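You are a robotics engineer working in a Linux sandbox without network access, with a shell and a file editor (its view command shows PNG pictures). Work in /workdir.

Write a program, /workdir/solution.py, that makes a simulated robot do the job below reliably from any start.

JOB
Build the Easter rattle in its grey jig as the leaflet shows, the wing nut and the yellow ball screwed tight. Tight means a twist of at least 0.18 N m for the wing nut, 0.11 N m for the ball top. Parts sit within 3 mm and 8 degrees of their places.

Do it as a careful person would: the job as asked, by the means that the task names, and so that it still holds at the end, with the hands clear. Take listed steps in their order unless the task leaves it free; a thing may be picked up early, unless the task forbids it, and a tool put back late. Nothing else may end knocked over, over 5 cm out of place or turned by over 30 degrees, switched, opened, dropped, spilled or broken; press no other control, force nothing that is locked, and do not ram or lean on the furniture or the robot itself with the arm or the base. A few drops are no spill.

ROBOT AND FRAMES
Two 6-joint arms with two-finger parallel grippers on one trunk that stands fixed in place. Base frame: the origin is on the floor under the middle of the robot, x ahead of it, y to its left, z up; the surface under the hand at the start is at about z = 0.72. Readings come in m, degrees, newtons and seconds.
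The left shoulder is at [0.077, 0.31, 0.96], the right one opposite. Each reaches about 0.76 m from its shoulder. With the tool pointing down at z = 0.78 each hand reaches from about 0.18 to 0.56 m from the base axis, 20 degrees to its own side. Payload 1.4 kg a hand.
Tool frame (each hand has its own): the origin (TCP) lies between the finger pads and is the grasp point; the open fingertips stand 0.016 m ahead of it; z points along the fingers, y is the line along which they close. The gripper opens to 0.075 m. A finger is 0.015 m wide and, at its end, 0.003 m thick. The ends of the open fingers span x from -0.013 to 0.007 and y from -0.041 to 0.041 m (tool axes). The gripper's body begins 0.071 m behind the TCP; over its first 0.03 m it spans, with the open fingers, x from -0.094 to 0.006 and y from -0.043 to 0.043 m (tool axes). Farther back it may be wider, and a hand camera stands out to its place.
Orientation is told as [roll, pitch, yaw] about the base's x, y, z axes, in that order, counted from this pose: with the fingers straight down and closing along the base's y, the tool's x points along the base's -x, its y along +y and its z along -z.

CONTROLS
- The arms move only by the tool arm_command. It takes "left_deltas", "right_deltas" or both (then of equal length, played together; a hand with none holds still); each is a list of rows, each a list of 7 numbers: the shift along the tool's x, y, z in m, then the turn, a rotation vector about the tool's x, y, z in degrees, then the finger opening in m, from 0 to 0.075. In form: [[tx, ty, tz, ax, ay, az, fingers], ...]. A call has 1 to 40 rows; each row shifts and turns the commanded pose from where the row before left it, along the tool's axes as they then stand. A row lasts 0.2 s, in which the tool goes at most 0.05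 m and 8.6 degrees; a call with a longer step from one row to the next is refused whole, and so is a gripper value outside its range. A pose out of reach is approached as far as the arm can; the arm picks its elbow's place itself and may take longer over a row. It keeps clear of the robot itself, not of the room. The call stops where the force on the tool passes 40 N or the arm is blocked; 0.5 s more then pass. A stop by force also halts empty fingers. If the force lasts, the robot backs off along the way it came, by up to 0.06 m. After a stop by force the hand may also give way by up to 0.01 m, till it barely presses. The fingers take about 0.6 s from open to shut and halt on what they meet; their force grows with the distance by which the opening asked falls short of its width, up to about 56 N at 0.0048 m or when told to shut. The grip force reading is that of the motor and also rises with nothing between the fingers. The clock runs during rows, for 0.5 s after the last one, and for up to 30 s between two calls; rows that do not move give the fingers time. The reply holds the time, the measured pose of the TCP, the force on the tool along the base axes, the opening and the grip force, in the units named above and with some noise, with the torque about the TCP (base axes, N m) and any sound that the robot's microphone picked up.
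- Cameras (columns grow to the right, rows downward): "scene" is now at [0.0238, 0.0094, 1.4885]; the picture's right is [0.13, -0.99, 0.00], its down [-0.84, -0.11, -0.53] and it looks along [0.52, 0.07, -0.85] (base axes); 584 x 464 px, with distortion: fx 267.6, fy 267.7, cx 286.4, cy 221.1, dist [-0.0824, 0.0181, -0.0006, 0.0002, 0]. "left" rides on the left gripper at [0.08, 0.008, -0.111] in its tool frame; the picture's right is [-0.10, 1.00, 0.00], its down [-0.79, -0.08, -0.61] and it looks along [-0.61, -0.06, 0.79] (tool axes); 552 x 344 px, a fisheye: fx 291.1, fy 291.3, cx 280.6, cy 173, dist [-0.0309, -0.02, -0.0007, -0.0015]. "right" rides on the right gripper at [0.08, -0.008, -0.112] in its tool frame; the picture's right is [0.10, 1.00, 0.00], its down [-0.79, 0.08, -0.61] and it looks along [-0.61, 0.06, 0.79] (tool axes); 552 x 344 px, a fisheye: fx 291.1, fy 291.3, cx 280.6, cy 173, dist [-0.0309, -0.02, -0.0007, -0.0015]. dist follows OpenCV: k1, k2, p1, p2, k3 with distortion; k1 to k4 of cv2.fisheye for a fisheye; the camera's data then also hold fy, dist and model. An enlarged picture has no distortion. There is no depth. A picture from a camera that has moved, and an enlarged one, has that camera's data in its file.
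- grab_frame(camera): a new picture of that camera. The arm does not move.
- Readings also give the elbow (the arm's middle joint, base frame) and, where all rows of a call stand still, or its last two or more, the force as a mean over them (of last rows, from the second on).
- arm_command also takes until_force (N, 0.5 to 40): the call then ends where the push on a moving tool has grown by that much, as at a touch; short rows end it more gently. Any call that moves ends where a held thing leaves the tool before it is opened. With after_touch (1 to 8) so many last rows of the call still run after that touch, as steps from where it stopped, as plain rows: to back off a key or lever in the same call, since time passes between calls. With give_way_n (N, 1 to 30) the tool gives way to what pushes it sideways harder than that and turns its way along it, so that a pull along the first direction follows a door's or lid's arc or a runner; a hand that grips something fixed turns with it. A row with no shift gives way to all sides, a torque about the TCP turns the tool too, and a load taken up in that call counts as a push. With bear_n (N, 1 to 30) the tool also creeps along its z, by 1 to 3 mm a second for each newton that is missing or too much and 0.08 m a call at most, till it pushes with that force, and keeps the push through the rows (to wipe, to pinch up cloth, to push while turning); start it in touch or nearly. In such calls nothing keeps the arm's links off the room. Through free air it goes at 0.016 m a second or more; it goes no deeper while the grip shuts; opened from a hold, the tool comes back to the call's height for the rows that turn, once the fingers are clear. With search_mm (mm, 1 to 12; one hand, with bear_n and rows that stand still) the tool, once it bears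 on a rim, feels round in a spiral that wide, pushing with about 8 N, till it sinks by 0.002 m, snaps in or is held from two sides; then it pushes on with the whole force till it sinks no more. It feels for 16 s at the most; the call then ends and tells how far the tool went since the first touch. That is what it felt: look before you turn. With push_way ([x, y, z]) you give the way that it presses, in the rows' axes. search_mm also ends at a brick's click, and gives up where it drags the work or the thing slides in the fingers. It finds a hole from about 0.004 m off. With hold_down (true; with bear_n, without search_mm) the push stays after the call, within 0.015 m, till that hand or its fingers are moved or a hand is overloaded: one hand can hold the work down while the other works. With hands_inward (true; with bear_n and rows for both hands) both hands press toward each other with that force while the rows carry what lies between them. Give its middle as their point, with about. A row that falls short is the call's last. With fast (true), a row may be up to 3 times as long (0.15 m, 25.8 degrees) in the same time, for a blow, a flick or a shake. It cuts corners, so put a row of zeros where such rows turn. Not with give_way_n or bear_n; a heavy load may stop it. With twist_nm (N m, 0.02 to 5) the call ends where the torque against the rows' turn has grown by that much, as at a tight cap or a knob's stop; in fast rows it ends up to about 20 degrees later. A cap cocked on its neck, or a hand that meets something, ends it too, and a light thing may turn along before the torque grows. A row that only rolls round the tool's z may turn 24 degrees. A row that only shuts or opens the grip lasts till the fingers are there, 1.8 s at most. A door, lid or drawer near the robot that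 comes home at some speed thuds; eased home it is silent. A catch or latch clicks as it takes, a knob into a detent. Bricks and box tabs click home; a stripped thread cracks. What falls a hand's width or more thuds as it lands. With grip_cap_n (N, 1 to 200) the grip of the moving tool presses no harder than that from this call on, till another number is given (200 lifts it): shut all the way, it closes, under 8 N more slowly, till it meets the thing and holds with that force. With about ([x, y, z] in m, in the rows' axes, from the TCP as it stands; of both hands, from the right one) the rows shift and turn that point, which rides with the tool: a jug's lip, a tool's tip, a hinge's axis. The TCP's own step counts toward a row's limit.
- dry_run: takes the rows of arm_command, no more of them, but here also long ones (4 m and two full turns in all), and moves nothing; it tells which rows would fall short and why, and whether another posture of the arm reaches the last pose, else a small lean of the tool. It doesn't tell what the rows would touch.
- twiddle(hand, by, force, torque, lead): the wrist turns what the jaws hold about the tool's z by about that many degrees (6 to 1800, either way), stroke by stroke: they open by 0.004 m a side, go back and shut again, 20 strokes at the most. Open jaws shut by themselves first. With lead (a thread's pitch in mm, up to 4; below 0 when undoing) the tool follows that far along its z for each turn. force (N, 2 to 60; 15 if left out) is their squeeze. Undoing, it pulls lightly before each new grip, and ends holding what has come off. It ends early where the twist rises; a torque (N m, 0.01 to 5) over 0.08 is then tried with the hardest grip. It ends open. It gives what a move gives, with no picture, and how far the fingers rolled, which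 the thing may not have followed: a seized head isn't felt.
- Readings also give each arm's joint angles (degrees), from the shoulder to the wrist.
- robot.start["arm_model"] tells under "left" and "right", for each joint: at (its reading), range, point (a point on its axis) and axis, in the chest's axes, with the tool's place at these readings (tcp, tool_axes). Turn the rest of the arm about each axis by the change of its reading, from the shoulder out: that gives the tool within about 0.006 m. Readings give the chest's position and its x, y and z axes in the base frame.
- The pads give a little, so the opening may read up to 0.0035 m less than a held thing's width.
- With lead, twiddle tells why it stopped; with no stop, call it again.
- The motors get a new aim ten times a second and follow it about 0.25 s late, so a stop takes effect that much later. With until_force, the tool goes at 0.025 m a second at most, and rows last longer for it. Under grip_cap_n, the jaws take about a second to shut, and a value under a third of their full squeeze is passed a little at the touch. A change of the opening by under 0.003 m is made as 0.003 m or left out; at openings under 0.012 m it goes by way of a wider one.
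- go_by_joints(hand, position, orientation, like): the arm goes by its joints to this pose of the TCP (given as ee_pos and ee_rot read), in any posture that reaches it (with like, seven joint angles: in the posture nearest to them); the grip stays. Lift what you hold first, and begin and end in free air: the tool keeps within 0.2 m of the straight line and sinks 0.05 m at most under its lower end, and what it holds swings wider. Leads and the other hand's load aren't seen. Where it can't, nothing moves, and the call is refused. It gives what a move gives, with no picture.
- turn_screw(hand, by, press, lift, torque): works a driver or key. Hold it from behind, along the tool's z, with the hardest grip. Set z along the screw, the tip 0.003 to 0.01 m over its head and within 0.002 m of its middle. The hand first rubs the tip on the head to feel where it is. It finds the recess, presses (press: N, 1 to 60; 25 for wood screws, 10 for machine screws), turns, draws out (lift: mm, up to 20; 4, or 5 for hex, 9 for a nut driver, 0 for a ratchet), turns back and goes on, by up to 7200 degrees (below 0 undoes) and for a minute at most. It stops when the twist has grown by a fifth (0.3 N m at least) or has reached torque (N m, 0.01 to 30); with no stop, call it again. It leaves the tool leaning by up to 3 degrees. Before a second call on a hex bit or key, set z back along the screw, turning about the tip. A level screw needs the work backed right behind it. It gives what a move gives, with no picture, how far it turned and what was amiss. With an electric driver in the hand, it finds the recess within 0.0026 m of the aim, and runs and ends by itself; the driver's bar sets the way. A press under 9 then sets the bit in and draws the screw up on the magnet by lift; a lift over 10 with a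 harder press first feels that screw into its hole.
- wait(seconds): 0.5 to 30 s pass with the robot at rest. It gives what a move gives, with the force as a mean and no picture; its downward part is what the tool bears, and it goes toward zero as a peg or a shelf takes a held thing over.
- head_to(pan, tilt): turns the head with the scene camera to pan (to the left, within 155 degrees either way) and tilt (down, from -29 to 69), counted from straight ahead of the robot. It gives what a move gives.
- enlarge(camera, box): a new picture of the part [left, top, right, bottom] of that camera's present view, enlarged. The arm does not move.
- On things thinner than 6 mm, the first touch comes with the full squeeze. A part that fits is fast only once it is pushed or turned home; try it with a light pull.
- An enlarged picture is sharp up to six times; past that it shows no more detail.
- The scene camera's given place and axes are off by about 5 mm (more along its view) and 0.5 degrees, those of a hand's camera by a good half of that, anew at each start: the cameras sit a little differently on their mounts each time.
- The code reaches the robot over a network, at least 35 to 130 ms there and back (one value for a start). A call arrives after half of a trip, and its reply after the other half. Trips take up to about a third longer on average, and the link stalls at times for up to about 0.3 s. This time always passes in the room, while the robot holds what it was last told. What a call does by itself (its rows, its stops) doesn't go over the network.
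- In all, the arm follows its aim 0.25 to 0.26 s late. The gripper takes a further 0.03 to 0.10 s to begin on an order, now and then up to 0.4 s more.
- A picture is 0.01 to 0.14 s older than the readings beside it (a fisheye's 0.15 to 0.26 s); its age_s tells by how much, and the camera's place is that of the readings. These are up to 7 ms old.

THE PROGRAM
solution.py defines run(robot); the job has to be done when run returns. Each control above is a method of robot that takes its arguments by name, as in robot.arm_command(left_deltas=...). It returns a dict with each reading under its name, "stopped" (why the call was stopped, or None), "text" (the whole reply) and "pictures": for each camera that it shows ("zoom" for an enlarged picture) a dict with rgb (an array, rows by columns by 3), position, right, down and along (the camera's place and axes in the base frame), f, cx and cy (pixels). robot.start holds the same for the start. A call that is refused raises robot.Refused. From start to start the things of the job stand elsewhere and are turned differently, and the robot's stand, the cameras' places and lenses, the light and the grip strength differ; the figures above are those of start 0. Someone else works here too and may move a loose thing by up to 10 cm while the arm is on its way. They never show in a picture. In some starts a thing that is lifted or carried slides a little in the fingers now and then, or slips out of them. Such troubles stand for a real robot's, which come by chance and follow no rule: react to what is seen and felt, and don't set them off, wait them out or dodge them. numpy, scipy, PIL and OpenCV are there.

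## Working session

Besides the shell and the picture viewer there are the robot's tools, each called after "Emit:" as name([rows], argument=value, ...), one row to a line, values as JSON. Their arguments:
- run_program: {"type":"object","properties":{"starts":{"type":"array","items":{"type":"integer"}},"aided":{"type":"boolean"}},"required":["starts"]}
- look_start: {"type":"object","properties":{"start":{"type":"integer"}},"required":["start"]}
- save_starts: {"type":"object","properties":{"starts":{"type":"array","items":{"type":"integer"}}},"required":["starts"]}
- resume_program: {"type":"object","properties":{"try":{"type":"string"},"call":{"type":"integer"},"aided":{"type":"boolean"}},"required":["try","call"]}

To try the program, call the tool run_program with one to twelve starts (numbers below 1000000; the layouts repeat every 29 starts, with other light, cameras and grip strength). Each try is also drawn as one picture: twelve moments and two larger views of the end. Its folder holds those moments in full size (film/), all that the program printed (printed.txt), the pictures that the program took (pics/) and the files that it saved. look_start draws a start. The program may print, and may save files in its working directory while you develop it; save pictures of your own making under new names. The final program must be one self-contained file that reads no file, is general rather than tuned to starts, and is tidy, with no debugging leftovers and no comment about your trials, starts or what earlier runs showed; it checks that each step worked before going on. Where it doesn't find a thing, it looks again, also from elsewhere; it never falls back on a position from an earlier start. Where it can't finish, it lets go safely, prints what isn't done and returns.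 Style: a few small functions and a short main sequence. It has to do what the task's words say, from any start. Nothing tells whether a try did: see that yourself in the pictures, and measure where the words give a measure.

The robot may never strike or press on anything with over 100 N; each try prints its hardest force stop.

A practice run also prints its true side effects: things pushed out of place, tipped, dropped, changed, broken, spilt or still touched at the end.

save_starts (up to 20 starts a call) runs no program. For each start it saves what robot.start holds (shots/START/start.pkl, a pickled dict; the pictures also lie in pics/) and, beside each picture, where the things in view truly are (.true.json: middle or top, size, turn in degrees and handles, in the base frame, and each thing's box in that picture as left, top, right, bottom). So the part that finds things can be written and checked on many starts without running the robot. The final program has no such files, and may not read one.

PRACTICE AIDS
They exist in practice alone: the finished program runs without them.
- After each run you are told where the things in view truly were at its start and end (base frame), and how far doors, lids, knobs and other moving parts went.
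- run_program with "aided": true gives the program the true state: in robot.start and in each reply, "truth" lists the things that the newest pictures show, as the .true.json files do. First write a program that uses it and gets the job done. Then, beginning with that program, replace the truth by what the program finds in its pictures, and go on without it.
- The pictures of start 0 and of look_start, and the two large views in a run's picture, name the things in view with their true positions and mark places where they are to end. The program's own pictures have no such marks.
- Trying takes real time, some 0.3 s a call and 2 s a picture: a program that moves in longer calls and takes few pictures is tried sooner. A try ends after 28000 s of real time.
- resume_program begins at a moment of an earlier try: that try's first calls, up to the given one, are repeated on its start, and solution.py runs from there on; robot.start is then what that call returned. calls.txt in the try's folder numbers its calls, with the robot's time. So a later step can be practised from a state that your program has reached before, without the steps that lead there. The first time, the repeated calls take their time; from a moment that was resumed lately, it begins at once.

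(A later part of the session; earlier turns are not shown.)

View /tmp/m.png

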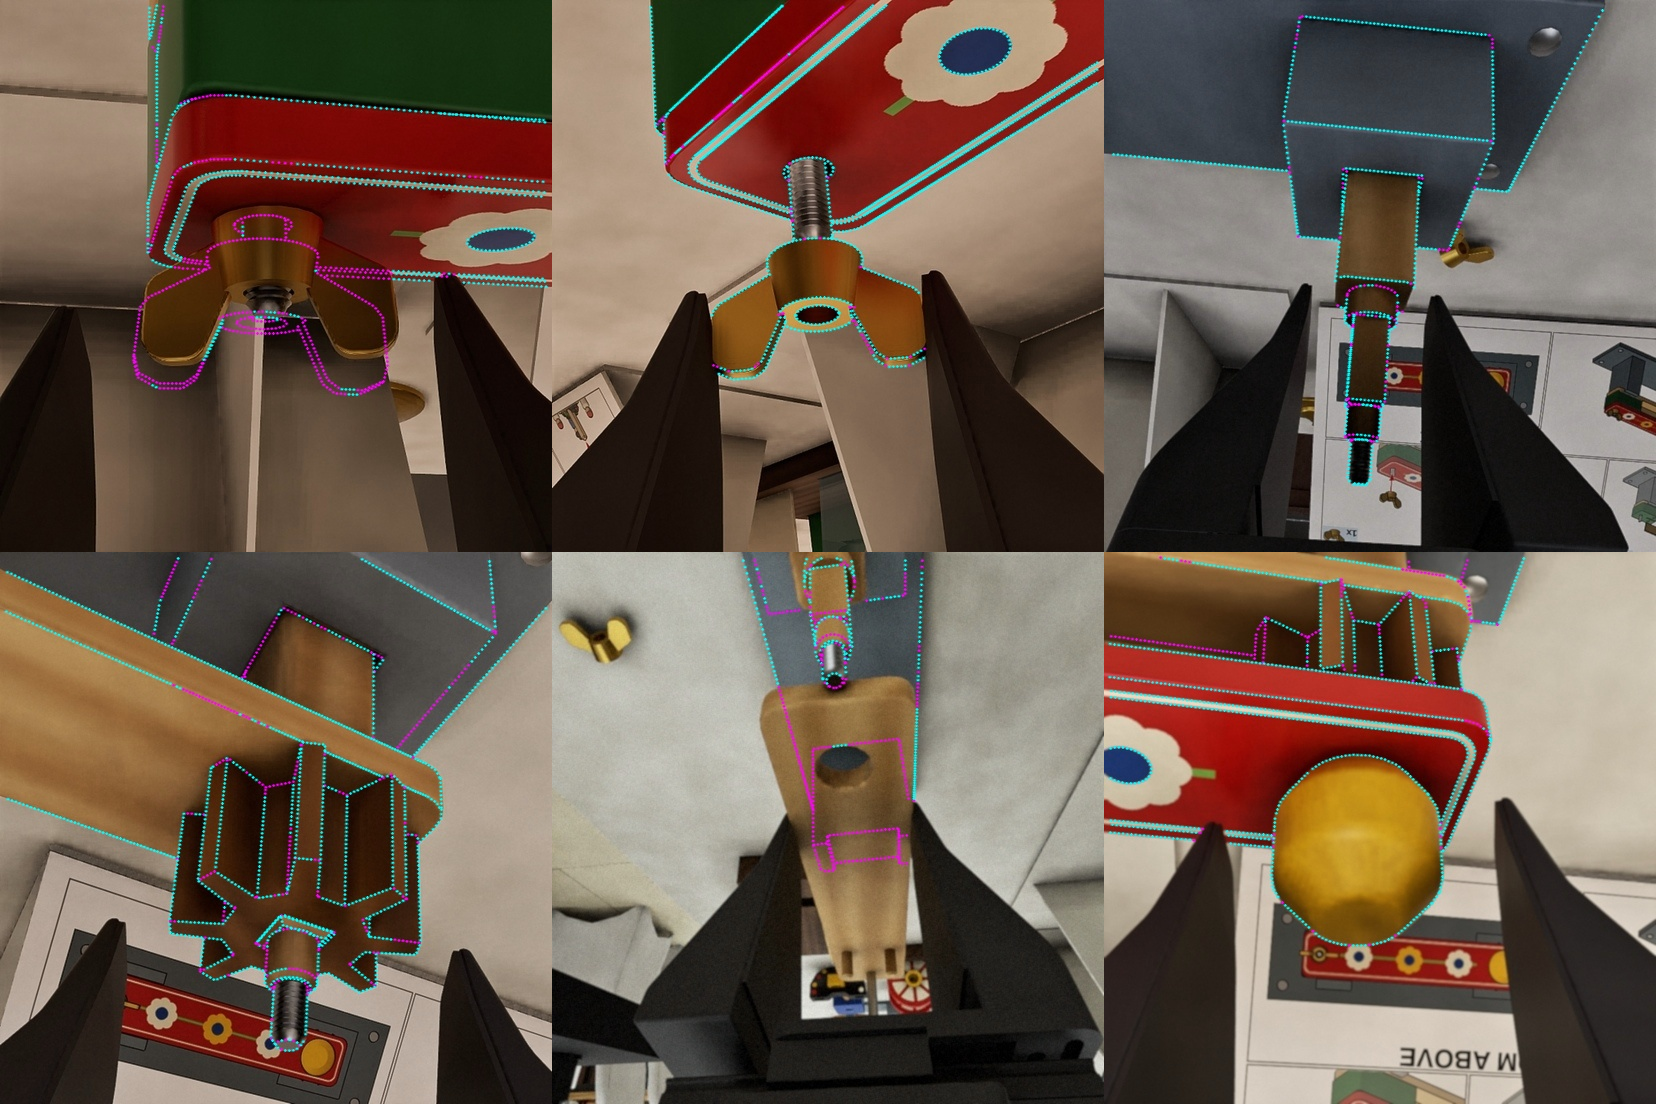

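```bash
cd /workdir; wc -l src/*.py; cat src/a_geometry.py
```

```text
  282 src/a_geometry.py
  333 src/b_vision.py
  155 src/c_plan.py
  198 src/d_arm.py
  514 src/e_task.py
 1482 total
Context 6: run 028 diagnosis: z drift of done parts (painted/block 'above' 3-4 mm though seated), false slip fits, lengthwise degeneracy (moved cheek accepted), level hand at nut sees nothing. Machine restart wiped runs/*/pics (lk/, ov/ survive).
"""Build the Easter rattle in its jig with two arms.

Every part has an edge model. The head camera finds the parts, the hand cameras
measure them and the arms' own errors, and a planner picks a grasp that reaches
both the part and its place, by way of the table where one grasp cannot.
"""
import functools
import itertools

import cv2
import numpy as np
from scipy.linalg import block_diag
from scipy.spatial.transform import Rotation

TABLE = 0.72
inv, norm = np.linalg.inv, np.linalg.norm


class Trouble(Exception):
    """A step did not work."""


# ---------------------------------------------------------------- poses

def rot(v):
    return Rotation.from_rotvec(np.array(v, float)).as_matrix()


def rotvec(R):
    return Rotation.from_matrix(np.array(R)).as_rotvec()


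def rx(degrees):
    return rot(np.multiply.outer(np.radians(degrees), [1, 0, 0]))


def ry(degrees):
    return rot(np.multiply.outer(np.radians(degrees), [0, 1, 0]))


def rz(degrees):
    return rot(np.multiply.outer(np.radians(degrees), [0, 0, 1]))


def pose(p=(0, 0, 0), R=np.eye(3)):
    T = np.zeros(np.broadcast_shapes(np.shape(p)[:-1], R.shape[:-2]) + (4, 4))
    T[..., :3, :3], T[..., :3, 3], T[..., 3, 3] = R, p, 1
    return T


def up(height):
    return pose([0, 0, height])


def apply(T, points):
    return np.asarray(points) @ T[:3, :3].T + T[:3, 3]


def yaw(T):
    return np.degrees(np.arctan2(T[1, 0], T[0, 0]))


def dot(a, b):
    return (a * b).sum(-1)


def unit(v):
    return v / np.maximum(norm(v, axis=-1, keepdims=True), 1e-12)


def twist(T):
    return np.r_[T[:3, 3], rotvec(T[:3, :3])]


def untwist(d):
    return pose(d[:3], rot(d[3:]))


def adjoint(T):
    """Carries a small shift and turn from the frame T into the frame that T is given in."""
    R = T[:3, :3]
    return np.block([[R, np.cross(T[:3, 3], R.T).T], [np.zeros((3, 3)), R]])


def doubt(mm, degrees):
    """The covariance of a pose with these standard errors."""
    return np.diag(np.r_[np.broadcast_to(mm, 3) / 1000, np.radians(np.broadcast_to(degrees, 3))] ** 2)


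# ---------------------------------------------------------------- shapes (drawn in mm)

SIDEWAYS = np.array([[0, 0, 1], [1, 0, 0], [0, 1, 0]], float)
FACING = rx(90)


def circle(r, x=0, y=0, n=24):
    a = np.arange(n) * 2 * np.pi / n
    return np.c_[x + r * np.cos(a), y + r * np.sin(a)]


def oblong(x0, x1, y0, y1, r=0):
    if not r:
        return np.array([[x1, y1], [x0, y1], [x0, y0], [x1, y0]], float)
    arcs = circle(r, n=16)[np.add.outer(4 * np.arange(4), np.arange(5)) % 16]
    return (oblong(x0 + r, x1 - r, y0 + r, y1 - r)[:, None] + arcs).reshape(-1, 2)


def square(width, r=0):
    return oblong(-width / 2, width / 2, -width / 2, width / 2, r)


def loft(levels, hole=False, R=np.eye(3), rounding=0):
    """Edges, triangles and triangle signs of a body through (outline, height) levels."""
    a = np.array([np.c_[xy, np.full(len(xy), z)] for xy, z in levels]) @ R.T / 1000
    b = np.roll(a, -1, 1)
    sign = -1 if hole else 1
    side = sign * unit(np.cross(b[1:] - a[:-1], a[1:] - b[:-1]))
    cap = np.tile(R[:, 2], (1, a.shape[1], 1))
    faces = np.concatenate([-cap, side, cap])
    edges = np.concatenate([np.stack([a, b, faces[:-1], faces[1:], (faces[:-1] + faces[1:]) * rounding / 1000], 2),
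                            np.stack([a[:-1], a[1:], np.roll(side, 1, 1), side, 0 * side], 2)])
    tris = [np.stack([a[:-1], b[:-1], b[1:], side], 2), np.stack([a[:-1], b[1:], a[1:], side], 2)]
    signs = [np.ones(2 * side[..., 0].size)]
    for k, normal in ((0, -cap[0]), (-1, cap[0])):
        mid = np.tile(a[k].mean(0), (a.shape[1], 1))
        tris.append(np.stack([mid, a[k], b[k], normal], 1))
        signs.append(sign * np.sign(np.cross(a[k] - mid, b[k] - mid) @ R[:, 2]))
    return edges.reshape(-1, 5, 3), np.concatenate([t.reshape(-1, 4, 3) for t in tris]), np.concatenate(signs)


def prism(xy, z0, z1, **more):
    return loft([(xy, z0), (xy, z1)], **more)


def turned(profile, x=0, y=0, n=24):
    return loft([(circle(r, x, y, n), z) for r, z in profile])


def bore(r, x, y, depth):
    return prism(circle(r, x, y), 0, depth, hole=True)


def decal(xy, z):
    """A painted outline on an upward face."""
    edges = prism(xy, z - 1, z)[0][len(xy):2 * len(xy)]
    edges[:, 2] = 0
    return edges, np.zeros((0, 4, 3)), np.zeros(0)


class Shape:
    """Edges are (start, end, normal, normal, way from the axis of their rounding), triangles (three corners, normal)."""

    def __init__(self, *lofts, creases=True):
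        self.edges, self.tris, self.signs = (np.concatenate(x) for x in zip(*lofts))
        self.sharp = creases & ((self.edges[:, 2] * self.edges[:, 3]).sum(1) < 0.8)
        self.corners = self.edges[:, 0]
        self.middle = (self.corners.min(0) + self.corners.max(0)) / 2
        self.size = norm(np.ptp(self.corners, axis=0))

    def placed(self, T):
        """Edges, triangles and signs in another frame."""
        edges, tris = self.edges @ T[:3, :3].T, self.tris @ T[:3, :3].T
        edges[:, :2] += T[:3, 3]
        tris[:, :3] += T[:3, 3]
        return edges, tris, self.signs

    @functools.lru_cache(None)
    def cloud(self, gap):
        """Points all over the surface, about a gap apart."""
        points = []
        for tri in self.tris[self.signs > 0, :3]:
            n = int(norm(tri - np.roll(tri, 1, 0), axis=1).max() / gap * 1.5) + 1
            i, j = np.triu_indices(n + 1)
            points.append(np.c_[i, j - i, n - j] @ tri / n)
        return thin(np.concatenate(points), gap)


def thin(points, gap):
    """One point of each cell of a grid; the outermost is kept."""
    points = points[np.argsort(-norm(points - points.mean(0), axis=1))]
    return points[np.unique(np.floor(points / gap) @ [1, 1e4, 1e8], return_index=True)[1]]


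def part_shapes():
    pillar = [[28.9, 7.5], [28.9, 85.9], [21, 85.9], [21, 79.9], [-21, 79.9], [-21, 85.9], [-28.9, 85.9], [-28.9, 7.5]]
    rails = [[65, 0], [65, 14], [53.5, 14], [53.5, 5], [-53.5, 5], [-53.5, 14], [-65, 14], [-65, 0]]
    wing = [[6.6, 2.3], [15, 7], [15.8, 14.2], [15.2, 16.3], [13.1, 17.5], [9, 17.2], [5.4, 8.8]]
    tooth = np.array([[12.76, -2.5], [21.9, -1.92], [21.9, 1.92], [12.76, 2.5]])
    rim = oblong(120, 180, -20, 20, 3.25)
    slotted = np.vstack([rim[:10], [[120, 2.05], [148.3, 2.05], [148.3, -2.05], [120, -2.05]], rim[10:]])
    cheek = prism(oblong(-20, 180, -20, 20, 6.2), 0, 8)
    return dict(
        jig=Shape(prism(oblong(-54.9, 205.3, -40, 40), 0, 7.5), prism(square(55.5), 7.5, 45.5),
                  prism(square(23), 7.5, 45.5, hole=True), prism(pillar, 135.2, 165, R=SIDEWAYS)),
        rack=Shape(prism(oblong(-110, 110, -45, 45), 0, 30)),
        rest=Shape(prism(rails, -75, 75, R=FACING)),
        handle=Shape(loft([(square(19.6, 2.1), 0), (square(22, 3.2), 1.2), (square(22, 3.2), 70.8), (square(19.6, 2.1), 72)]),
                     prism(circle(7.45), 72, 80.8), loft([(square(10), 80.8), (square(10), 104), (square(8), 105.2)]),
                     turned([(4.5, 105.2), (4.5, 113.2), (3.5, 114.2)]), turned([(2.85, 114.2), (2.85, 124.4), (1.85, 125.4)])),
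        plain=Shape(cheek, bore(8, 0, 0, 8), turned([(2.95, 8), (2.95, 53.2), (1.95, 54.2)], 166, 0, 16),
                    *[turned([(3, 8), (3, 21), (2, 22)], 134, y, 16) for y in (-11.5, 11.5)]),
        cog=Shape(prism(np.vstack([tooth @ R[:2, :2].T for R in rz(np.arange(22.5, 360, 45))]), 0, 24),
                  prism(square(10.5), 0, 24, hole=True)),
        block=Shape(prism(slotted, 0, 25), bore(3.6, 134, 11.5, 25), bore(3.6, 134, -11.5, 25), bore(3.6, 166, 0, 25)),
        reed=Shape(prism(oblong(-65, 65, -1.5, 1.5), 0, 24)),
        painted=Shape(cheek, bore(5, 0, 0, 8), bore(3.6, 166, 0, 8), *[decal(circle(4.6, x), 8) for x in (43.6, 87.7, 131.9)],
                      *[decal(oblong(e - 20, 180 - e, e - 20, 20 - e, 7.1 - e), 8) for e in (2.9, 4.3)]),
        nut=Shape(turned([(7, 0), (5.8, 8.9)]), bore(3.2, 0, 0, 8.9),
                  *[prism(wing, -1.55, 1.55, R=rz(a) @ FACING) for a in (0, 180)]),
        ball=Shape(turned([(10.8, 0), (14.7, 7.1), (14.7, 19.5), (7.9, 27.6)]), creases=False))


SHAPES = part_shapes()


@functools.lru_cache(None)
def fingers(width_mm):
    """Both fingers in the tool's frame: (z, far edge, thickness) from the palm to the tips."""
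    levels = [(-61, -95.4, 25.5), (-54.7, -95.4, 24.5), (-49, -74, 23.5), (-38, -53.4, 19),
              (-20, -36.9, 11.4), (-10.1, -28.5, 7.5), (14.5, -6.2, 3.2), (16, -4.2, 2.9)]
    return Shape(*[loft([(oblong(far, 6.8 + (16 - z) / 250,
                                 *sorted(side * (width_mm / 2 + np.array([(10 - z) / 21.4, thick])))), z)
                         for z, far, thick in levels]) for side in (-1, 1)], creases=False)


PALM = Shape(prism(oblong(-90, 7, -45, 45), -88, -61), turned([(30, -205), (30, -88)], -44, n=12),
             prism(oblong(-20, 80, -12, 12), -122, -110), prism(oblong(-17, 8, -20, 20), -161, -136, R=ry(-37.7)))
FOREARM_SHAPE = Shape(prism(square(70), 0, 290))


@functools.lru_cache(None)
def hand_points(width_mm):
    """Points on the hand, and for each the class of clearance it needs: least at the fingertips."""
    jaws = fingers(width_mm).cloud(0.003)
    groups = [jaws[jaws[:, 2] > -0.005], thin(jaws[(jaws[:, 2] <= -0.005) & (jaws[:, 2] > -0.04)], 0.006),
              thin(np.r_[jaws[jaws[:, 2] <= -0.04], PALM.cloud(0.006)], 0.012)]
    return np.concatenate(groups), np.repeat([0, 1, 2], [len(g) for g in groups])


# ---------------------------------------------------------------- kinematics (radians)

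SIDES = dict(left=1, right=-1)
DOWN = np.diag([-1., 1., -1.])
LIMITS = np.radians([[-140, -80, 27, -82, 8, -112], [165, 110, 165, 82, 172, 112]])
WRIST = np.array([-0.044, 0, -0.1663, 1])  # in the tool's frame
UPPER_ARM, FOREARM, ELBOW_BEND = 0.264, np.hypot(0.245, 0.06), np.arctan2(0.06, 0.245)


def joints(side, T):
    """Joint angles for tool poses; out of reach, the arm points at them with its elbow nearly straight."""
    x, z = T[..., :3, 0], T[..., :3, 2]
    wrist = T[..., :3, :] @ WRIST - [0.06, 0.3 * side, 0.96]
    out = unit(wrist * [1, 1, 0])
    across = np.cross([0, 0, 1], out)
    fifth = unit(np.cross(z, across))
    link = np.cross(across, fifth)
    r, h = dot(wrist - 0.074 * link, out) - 0.02, (wrist - 0.074 * link)[..., 2]
    elbow = np.arccos(((r * r + h * h - UPPER_ARM ** 2 - FOREARM ** 2) / (2 * UPPER_ARM * FOREARM)).clip(-1, 0.99))
    q2 = np.arctan2(r, h) - np.arctan2(FOREARM * np.sin(elbow), UPPER_ARM + FOREARM * np.cos(elbow))
    q3 = elbow + ELBOW_BEND
    return np.stack([-side * np.arctan2(out[..., 1], out[..., 0]), q2, q3,
                     np.arctan2(-fifth[..., 2], dot(fifth, out)) - q2 - q3 + np.pi,
                     np.pi / 2 + side * np.arctan2(dot(z, across), dot(z, link)),
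                     side * np.arctan2(dot(x, np.cross(z, fifth)), -dot(x, fifth))], -1)


def chain(side, q):
    """The tool's pose, and a point and the axis of each joint."""
    points = np.array([[.06, 0, -.04], [.08, 0, 0], [.08, 0, .264], [.325, 0, .324], [.325, 0, .25], [.325, 0, .25]])
    points = points + [0, 0.3 * side, 0.96]
    axes = np.array([[0, 0, -side], [0, 1, 0], [0, 1, 0], [0, 1, 0], [side, 0, 0], [0, 0, side]], float)
    T = np.eye(4)
    for k, R in enumerate(rot(axes * (q - np.radians([0, 0, 90, 90, 90, 0]))[:, None])):
        step = pose(points[k] - R @ points[k], R)
        points[k], axes[k], T = apply(T, points[k]), T[:3, :3] @ axes[k], T @ step
    return T @ pose([0.281, 0.3 * side, 1.0437], DOWN), points, axes


def slack(side, T):
    """How many degrees tool poses keep from the nearest joint limit; below zero they are out of reach."""
    q = joints(side, T)
    return np.degrees(np.minimum(q - LIMITS[0], LIMITS[1] - q).min(-1))
```

```bash
cd /workdir; cat src/b_vision.py
```

```text
# ---------------------------------------------------------------- measuring in pictures

RANDOM = np.random.default_rng(0)


class Body:
    """A rigid thing or a camera with its believed pose: in the room, or riding on an arm's tool."""

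    def __init__(self, shape, local, arm=None, name=''):
        self.shape, self.local, self.arm, self.name = shape, local, arm, name
        self.middle = pose(shape.middle) if shape else np.eye(4)

    @property
    def T(self):
        return self.arm.tool @ self.local if self.arm else self.local

    @property
    def centre(self):
        return self.T @ self.middle

    def correct(self, d):
        self.local = self.local @ self.middle @ untwist(d) @ inv(self.middle)

    def moved(self, d):
        twin = Body(self.shape, self.T, name=self.name)
        twin.middle = self.middle
        twin.correct(d)
        return twin

    def motion(self):
        return adjoint(self.centre)


class Belief:
    """A Kalman filter over the errors of all poses and of the arms' readings."""

    def __init__(self):
        self.P, self.rows = np.zeros((0, 0)), {}

    def enrol(self, member, cov):
        self.rows[member] = slice(len(self.P), len(self.P) + len(cov))
        self.P = block_diag(self.P, cov)

    def loosen(self, member, cov):
        self.P[self.rows[member], self.rows[member]] += cov

    def motion(self, body):
        """How the errors move a body in the room."""
        A = np.zeros((6, len(self.P)))
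        for member in (body, getattr(body, 'arm', None)):
            if member in self.rows:
                A[:, self.rows[member]] = member.motion()
        return A

    def place(self, body, T, cov, arm, like):
        """Put a body at T, in the room or on an arm. It shares the error of the body `like`, plus cov."""
        if body not in self.rows:
            self.enrol(body, cov)
        A, k = self.motion(like) - self.motion(arm), self.rows[body]
        body.arm, body.local = arm, inv(arm.tool) @ T if arm else T
        A = adjoint(inv(body.centre)) @ A
        shared = A @ self.P
        self.P[k], self.P[:, k] = shared, shared.T
        self.P[k, k] = shared @ A.T + cov

    def measure(self, view, body, others, drifts=(0,), fixed=(), least=0.3):
        """Learn from a body's edges in a picture. Tells whether the body was seen; None if it is hidden.

        The body may have moved by the first covariance in drifts, or by a later one if that fits clearly better.
        The edges of bodies fixed to it help to find it.
        """
        A = adjoint(inv(body.centre)) @ (self.motion(body) - self.motion(view.camera))
        S = A @ self.P @ A.T + (doubt(0.8, 0.5) if fixed else doubt(0.12, 0.12))
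        whole = body.moved(np.zeros(6))
        if fixed:
            whole.shape = Shape(*[b.shape.placed(inv(body.T) @ b.T) for b in (body, *fixed)])
        others = [b for b in others if b not in (body, *fixed)]
        if len(outline(view, whole, others)[0]) < 20:
            return None
        fits = [locate(view, whole, S + drift, others) for drift in drifts]
        best = np.argmax([fit[0] - 0.07 * k for k, fit in enumerate(fits)])
        score, d, information = fits[best]
        NOTE(body, fits, best)
        if score < least:
            return False
        if body in self.rows:
            self.loosen(body, drifts[best])
        W = inv(S + drifts[best])
        gain = self.P @ A.T
        step = gain @ W @ d
        self.P = self.P - gain @ (W - W @ inv(W + information) @ W) @ gain.T
        self.P = (self.P + self.P.T) / 2
        for member, k in self.rows.items():
            member.correct(step[k])
        return True


def gradients(rgb, blur):
    image = rgb.astype(np.float32)
    grey = image.mean(2, keepdims=True)
    gain = np.float32(140 / np.percentile(grey[::4, ::4], 75).clip(70, 200))
    image = cv2.GaussianBlur(2 * image - grey, (0, 0), blur) * gain
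    return [cv2.Sobel(image, cv2.CV_32F, *order, ksize=3, scale=1 / 8) for order in ((1, 0), (0, 1))]


def shrunk(image, k):
    return cv2.resize(image, None, fx=1 / k, fy=1 / k, interpolation=cv2.INTER_AREA)


class View:
    """Enlarged pictures of one camera, stitched into one."""

    def __init__(self, pictures, camera):
        self.camera, self.f, self.maps = camera, np.mean([p['f'] for p in pictures]), {}
        corners = np.array([(np.array([(0, 0), p['rgb'].shape[1::-1]]) - (p['cx'], p['cy'])) * self.f / p['f']
                            for p in pictures])
        self.c = -corners.min((0, 1))
        self.size = np.round(corners.max((0, 1)) + self.c).astype(int)
        self.rgb = np.zeros((*self.size[::-1], 3), np.uint8)
        for p, (corner, _) in zip(pictures, corners):
            cv2.warpAffine(p['rgb'], np.c_[np.eye(2) * self.f / p['f'], corner + self.c], tuple(self.size), self.rgb,
                           cv2.INTER_CUBIC, cv2.BORDER_TRANSPARENT)
        self.grad = gradients(self.rgb, 1.0)

    def pixels(self, X):
        P = apply(inv(self.camera.T), X)
        return self.f * P[..., :2] / np.maximum(P[..., 2:], 1e-3) + self.c

    def on_level(self, pixel, z):
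        T = self.camera.T
        ray = T[:3, :3] @ np.r_[(pixel - self.c) / self.f, 1]
        return T[:3, 3] + ray * (z - T[2, 3]) / ray[2]

    def edge_maps(self, k):
        """How clearly an edge of each of eight directions shows in the picture shrunk k times."""
        if k not in self.maps:
            gx, gy = gradients(shrunk(self.rgb, k), 0.6)
            s = np.array([norm(gx * np.cos(a) + gy * np.sin(a), axis=2) for a in np.arange(8) * np.pi / 8])
            s = np.maximum(s - 1.5 * np.roll(s, 4, 0), 0)
            self.maps[k] = np.float32(s / (s + 8))
        return self.maps[k]


def hidden(eye, X, bodies):
    """Which of the points X the bodies hide from the eye."""
    out = np.zeros(len(X), bool)
    for body in bodies:
        shape, back = body.shape, inv(body.T)
        origin = apply(back, eye)
        rays = apply(back, X) - origin
        far = norm(rays, axis=1)
        near = np.flatnonzero(~out & (norm(np.cross(rays, shape.middle - origin), axis=1) < far * shape.size / 2))
        if len(near):
            tris = shape.tris[:, :3] - origin
            depth = (tris[:, 0] * shape.tris[:, 3]).sum(1)
            front = depth < 0
            tris, rays = tris[front], np.float32(rays[near] * (1 - 0.0006 / far[near, None]))
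            walls = unit(np.sign(np.linalg.det(tris))[:, None, None] * np.cross(tris, np.roll(tris, -1, 1)))
            hit = rays @ np.float32(shape.tris[front, 3].T) < np.float32(depth[front])
            for k in range(3):
                hit &= rays @ np.float32(walls[:, k].T) > 0
            out[near] = hit @ np.float32(shape.signs[front]) > 0.5
    return out


def outline(view, body, others, gap=5.0):
    """Points on a body's visible edges: their places, and their pixels and normals in the picture."""
    eye, (start, end, first, second, corner) = view.camera.T[:3, 3], body.shape.edges.swapaxes(0, 1)
    sight = apply(inv(body.T), eye) - start
    one, two = dot(sight, first)[:, None], dot(sight, second)[:, None]
    rim = (one > 0) != (two > 0)
    rounded = dot(corner, first)[:, None] * unit(np.where(rim, abs(two) * first + abs(one) * second, corner)) - corner
    ends = apply(body.T, np.stack([start + rounded, end + rounded], 1)[rim[:, 0] | body.shape.sharp & (one[:, 0] > 0)])
    depth = apply(inv(view.camera.T), ends)[..., 2].clip(0.03)
    length = norm(np.cross(ends[:, 1] - ends[:, 0], unit(ends.mean(1) - eye)), axis=1) * view.f / depth.mean(1)
    total = np.r_[0, np.cumsum(length)]
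    at = np.arange(gap / 2, total[-1], gap)
    k = np.searchsorted(total, at) - 1
    along = ends[k, 1] - ends[k, 0]
    X = ends[k, 0] + along * ((at - total[k]) / length[k])[:, None]
    uv = view.pixels(X)
    keep = np.flatnonzero(((uv > 5) & (uv < view.size - 6)).all(1))
    keep = keep[~hidden(eye, X[keep], [body, *others])]
    return X[keep], uv[keep], unit(view.pixels(X[keep] + along[keep] / 100) - uv[keep]) @ [[0, 1], [-1, 0]]


def edge_offsets(view, uv, normal, reach):
    """Offsets along the normals at which the picture shows edges, and how clear these are."""
    steps = np.arange(-reach, reach + 1, dtype=np.float32)
    gx = gy = 0
    for aside in (-1.5, 0, 1.5):
        at = np.float32((uv + aside * normal[:, ::-1] * [1, -1])[:, None] + steps[:, None] * normal[:, None])
        gx, gy = (s + cv2.remap(g, at, None, cv2.INTER_LINEAR) / 3 for s, g in zip((gx, gy), view.grad))
    nx, ny = normal[:, 0, None, None], normal[:, 1, None, None]
    across, along = norm(gx * nx + gy * ny, axis=2), norm(gx * ny - gy * nx, axis=2)
    a, b, c = across[:, :-2], across[:, 1:-1], across[:, 2:]
    clear = np.maximum(b - 2 * along[:, 1:-1] - 1, 0) * ((b > a) & (b >= c))
    return steps[1:-1] + (0.5 * (a - c) / np.minimum(a - 2 * b + c, -1e-6)).clip(-0.5, 0.5), clear / (clear + 5)


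def leverage(view, body, X, normal):
    """Pixels that each edge point goes along its normal for a shift and turn of the body."""
    P = apply(inv(view.camera.T), X)
    g = np.c_[normal, -(normal * P[:, :2]).sum(1) / P[:, 2]] * view.f / P[:, 2:]
    g = g @ view.camera.T[:3, :3].T @ body.T[:3, :3]
    return np.c_[g, np.cross(apply(inv(body.centre), X), g)]


def slide(view, body, others, reach, k):
    """Slide a body's outline over the picture shrunk k times: the best score and its shift in pixels."""
    X, uv, normal = outline(view, body, others, 3.0 * k)
    r = int(reach / k) + 1
    score = np.zeros((2 * r + 1, 2 * r + 1), np.float32)
    directions = np.round(np.arctan2(normal[:, 1], normal[:, 0]) * 8 / np.pi).astype(int) % 8
    for b, (u, v) in zip(directions, np.round((uv + 0.5) / k - 0.5).astype(int)):
        patch = view.edge_maps(k)[b, max(v - r, 0):v + r + 1, max(u - r, 0):u + r + 1]
        top, left = max(r - v, 0), max(r - u, 0)
        score[top:top + patch.shape[0], left:left + patch.shape[1]] += patch
    v, u = np.unravel_index(score.argmax(), score.shape)
    return score.max() / (len(X) + 5), k * np.array([u - r, v - r])


def align(view, body, S, others, d, blurs):
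    """Refine the body's displacement d: the share of its edges that match, d, and the information gained."""
    W = inv(S)
    for blur in blurs:
        moved = body.moved(d)
        X, uv, normal = outline(view, moved, others)
        if len(X) < 12:
            return 0.0, d, 0 * W
        J, step = leverage(view, moved, X, normal), np.zeros(6)
        at, clear = edge_offsets(view, uv, normal, int(2.5 * blur) + 2)
        for _ in range(5):
            near = np.exp(-0.5 * ((at - (J @ step)[:, None]) / blur) ** 2)
            p = clear * near / ((clear * near).sum(1, keepdims=True) + 0.15) / (2 * blur ** 2)
            information = J.T @ (J * p.sum(1)[:, None])
            step = np.linalg.solve(information + W, J.T @ (p * at).sum(1) - W @ d)
        d = d + step
    return (np.minimum(2 * clear, 1) * near).max(1).mean() - 0.003 * d @ W @ d, d, information


def locate(view, body, S, others):
    """Find a body that is off its believed pose by the covariance S, from several first guesses."""
    X, uv, normal = outline(view, body, others)
    if len(X) < 12:
        return 0.0, np.zeros(6), np.zeros((6, 6))
    J = leverage(view, body, X, normal)
    spread = np.sqrt(np.percentile((J @ S * J).sum(1), 90))
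    guesses = [(np.zeros(6), (3, 2, 1.5, 1.2))]
    if spread > 2:
        k, slid = int(np.clip(np.sqrt(spread), 2, 6)), []
        pull = np.linalg.solve(J.T @ J + inv(S), J.T @ normal)
        for d in [np.zeros(6), *RANDOM.multivariate_normal(np.zeros(6), S, int(min(2 * spread, 30)))]:
            score, shift = slide(view, body.moved(d), others, 3.5 * spread, k)
            slid.append((score, d + pull @ shift))
        guesses += [(d, (1.5 * k, k, 2, 1.5, 1.2, 1.2)) for _, d in sorted(slid, key=lambda s: -s[0])[:3]]
    return max((align(view, body, S, others, *guess) for guess in guesses), key=lambda fit: fit[0])


# ---------------------------------------------------------------- finding things on the table

COLOURS = dict(  # hue, saturation and value, the table being white
    jig=((170, .05, .2), (270, .45, .95)), rack=((14, .3, .12), (30, .8, .65)), rest=((14, .35, .08), (30, 1, .5)),
    handle=((25, .42, .25), (37, .8, 1)), plain=((28, .33, .55), (42, .68, 1.3)), cog=((12, .5, .08), (32, 1, .95)),
    block=((95, .3, .08), (155, 1, .8)), reed=((29, .3, .35), (46, .8, 1.2)), painted=((-15, .6, .4), (12, 1, 1.4)),
    nut=((32, .45, .2), (50, 1, 1.1)), ball=((36, .65, .55), (54, 1, 1.4)))
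UPRIGHT = np.eye(3)
ATTITUDES = dict(  # the ways in which a thing may lie, the usual one first
    handle=[FACING, UPRIGHT], cog=[UPRIGHT, FACING], block=[UPRIGHT, FACING], reed=[UPRIGHT, FACING],
    nut=[*FACING @ rz([0, 20, -20]), UPRIGHT, rx(120)], ball=[UPRIGHT, FACING, rx(180)])


def resting(shape, R, xy, z=TABLE):
    """The pose of a thing turned by R that rests at height z with its middle over xy."""
    return pose(np.r_[xy[:2] - R[:2] @ shape.middle, z - (shape.corners @ R[2]).min()], R)


def level_doubt(T, mm, degrees):
    """The covariance, in the frame T, of errors given along the room's axes."""
    turn = block_diag(T[:3, :3], T[:3, :3])
    return turn.T @ doubt(mm, degrees) @ turn


def silhouette(view, body, k):
    """A body's silhouette in the picture shrunk k times, and where its corner lies."""
    tris = (view.pixels(apply(body.T, body.shape.tris[body.shape.signs > 0, :3])) + 0.5) / k - 0.5
    corner = np.floor(tris.min((0, 1))).astype(int) - 4
    tris = np.int32(np.round((tris - corner) * 16))
    mask = np.zeros(tris.max((0, 1))[::-1] // 16 + 6, np.uint8)
    for tri in tris:
        cv2.fillConvexPoly(mask, tri, 1, cv2.LINE_8, 4)
    return mask, corner


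def coloured(view, name, area, known):
    """The pixels over an area of the table that have a thing's colour and show no known thing."""
    free = cv2.fillConvexPoly(np.zeros(view.size[::-1], np.uint8), np.int32(view.pixels(area)), 1)
    white = np.median(view.rgb[::4, ::4][free[::4, ::4] > 0], axis=0)
    hsv = cv2.cvtColor(cv2.GaussianBlur(view.rgb, (0, 0), 0.8) / np.float32(white), cv2.COLOR_RGB2HSV)
    hsv[..., 0] = (hsv[..., 0] + 60) % 360 - 60
    for body in known:
        mask, corner = silhouette(view, body, 1)
        free &= 1 - cv2.warpAffine(cv2.dilate(mask, np.ones((3, 3))), np.c_[np.eye(2), corner], tuple(view.size))
    return np.float32(free & cv2.inRange(hsv, *np.array(COLOURS[name], float)))


def candidates(view, name, turns, z, mask):
    """Poses at which a thing's silhouette covers the mask, the best first, with their scores."""
    shape = SHAPES[name]
    size = shape.size * view.f / norm(view.on_level(view.size / 2, z) - view.camera.T[:3, 3])
    k = 2 if size < 150 else 4
    mask, size = shrunk(mask, k), int(size / k)
    dense, padded, r = cv2.GaussianBlur(mask, (0, 0), size / 6), np.pad(mask, 2 * size), size // 3
    found, peak = [], dense.max()
    for _ in range(4):
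        v, u = np.unravel_index(dense.argmax(), dense.shape)
        if dense[v, u] <= 0.15 * peak:
            break
        cv2.circle(dense, (int(u), int(v)), int(0.6 * size), 0, -1)
        for R in turns:
            body = Body(shape, resting(shape, R, view.on_level(k * np.array([u, v]), z + shape.middle[2]), z), name=name)
            inside, corner = silhouette(view, body, k)
            around = cv2.dilate(inside, np.ones((7, 7))) - inside
            (left, top), (rows, columns) = (corner + 2 * size - r).clip(0), np.add(inside.shape, 2 * r)
            score = cv2.matchTemplate(padded[top:top + rows, left:left + columns],
                                      np.float32(inside / inside.sum() - 0.7 * around / around.sum()), cv2.TM_CCORR)
            shift = k * (np.array(np.unravel_index(score.argmax(), score.shape)[::-1]) - r)
            middle = body.centre[:3, 3]
            body.local[:3, 3] += view.on_level(view.pixels(middle) + shift, middle[2]) - middle
            found.append((score.max(), body))
    return sorted(found, key=lambda f: -f[0])
```

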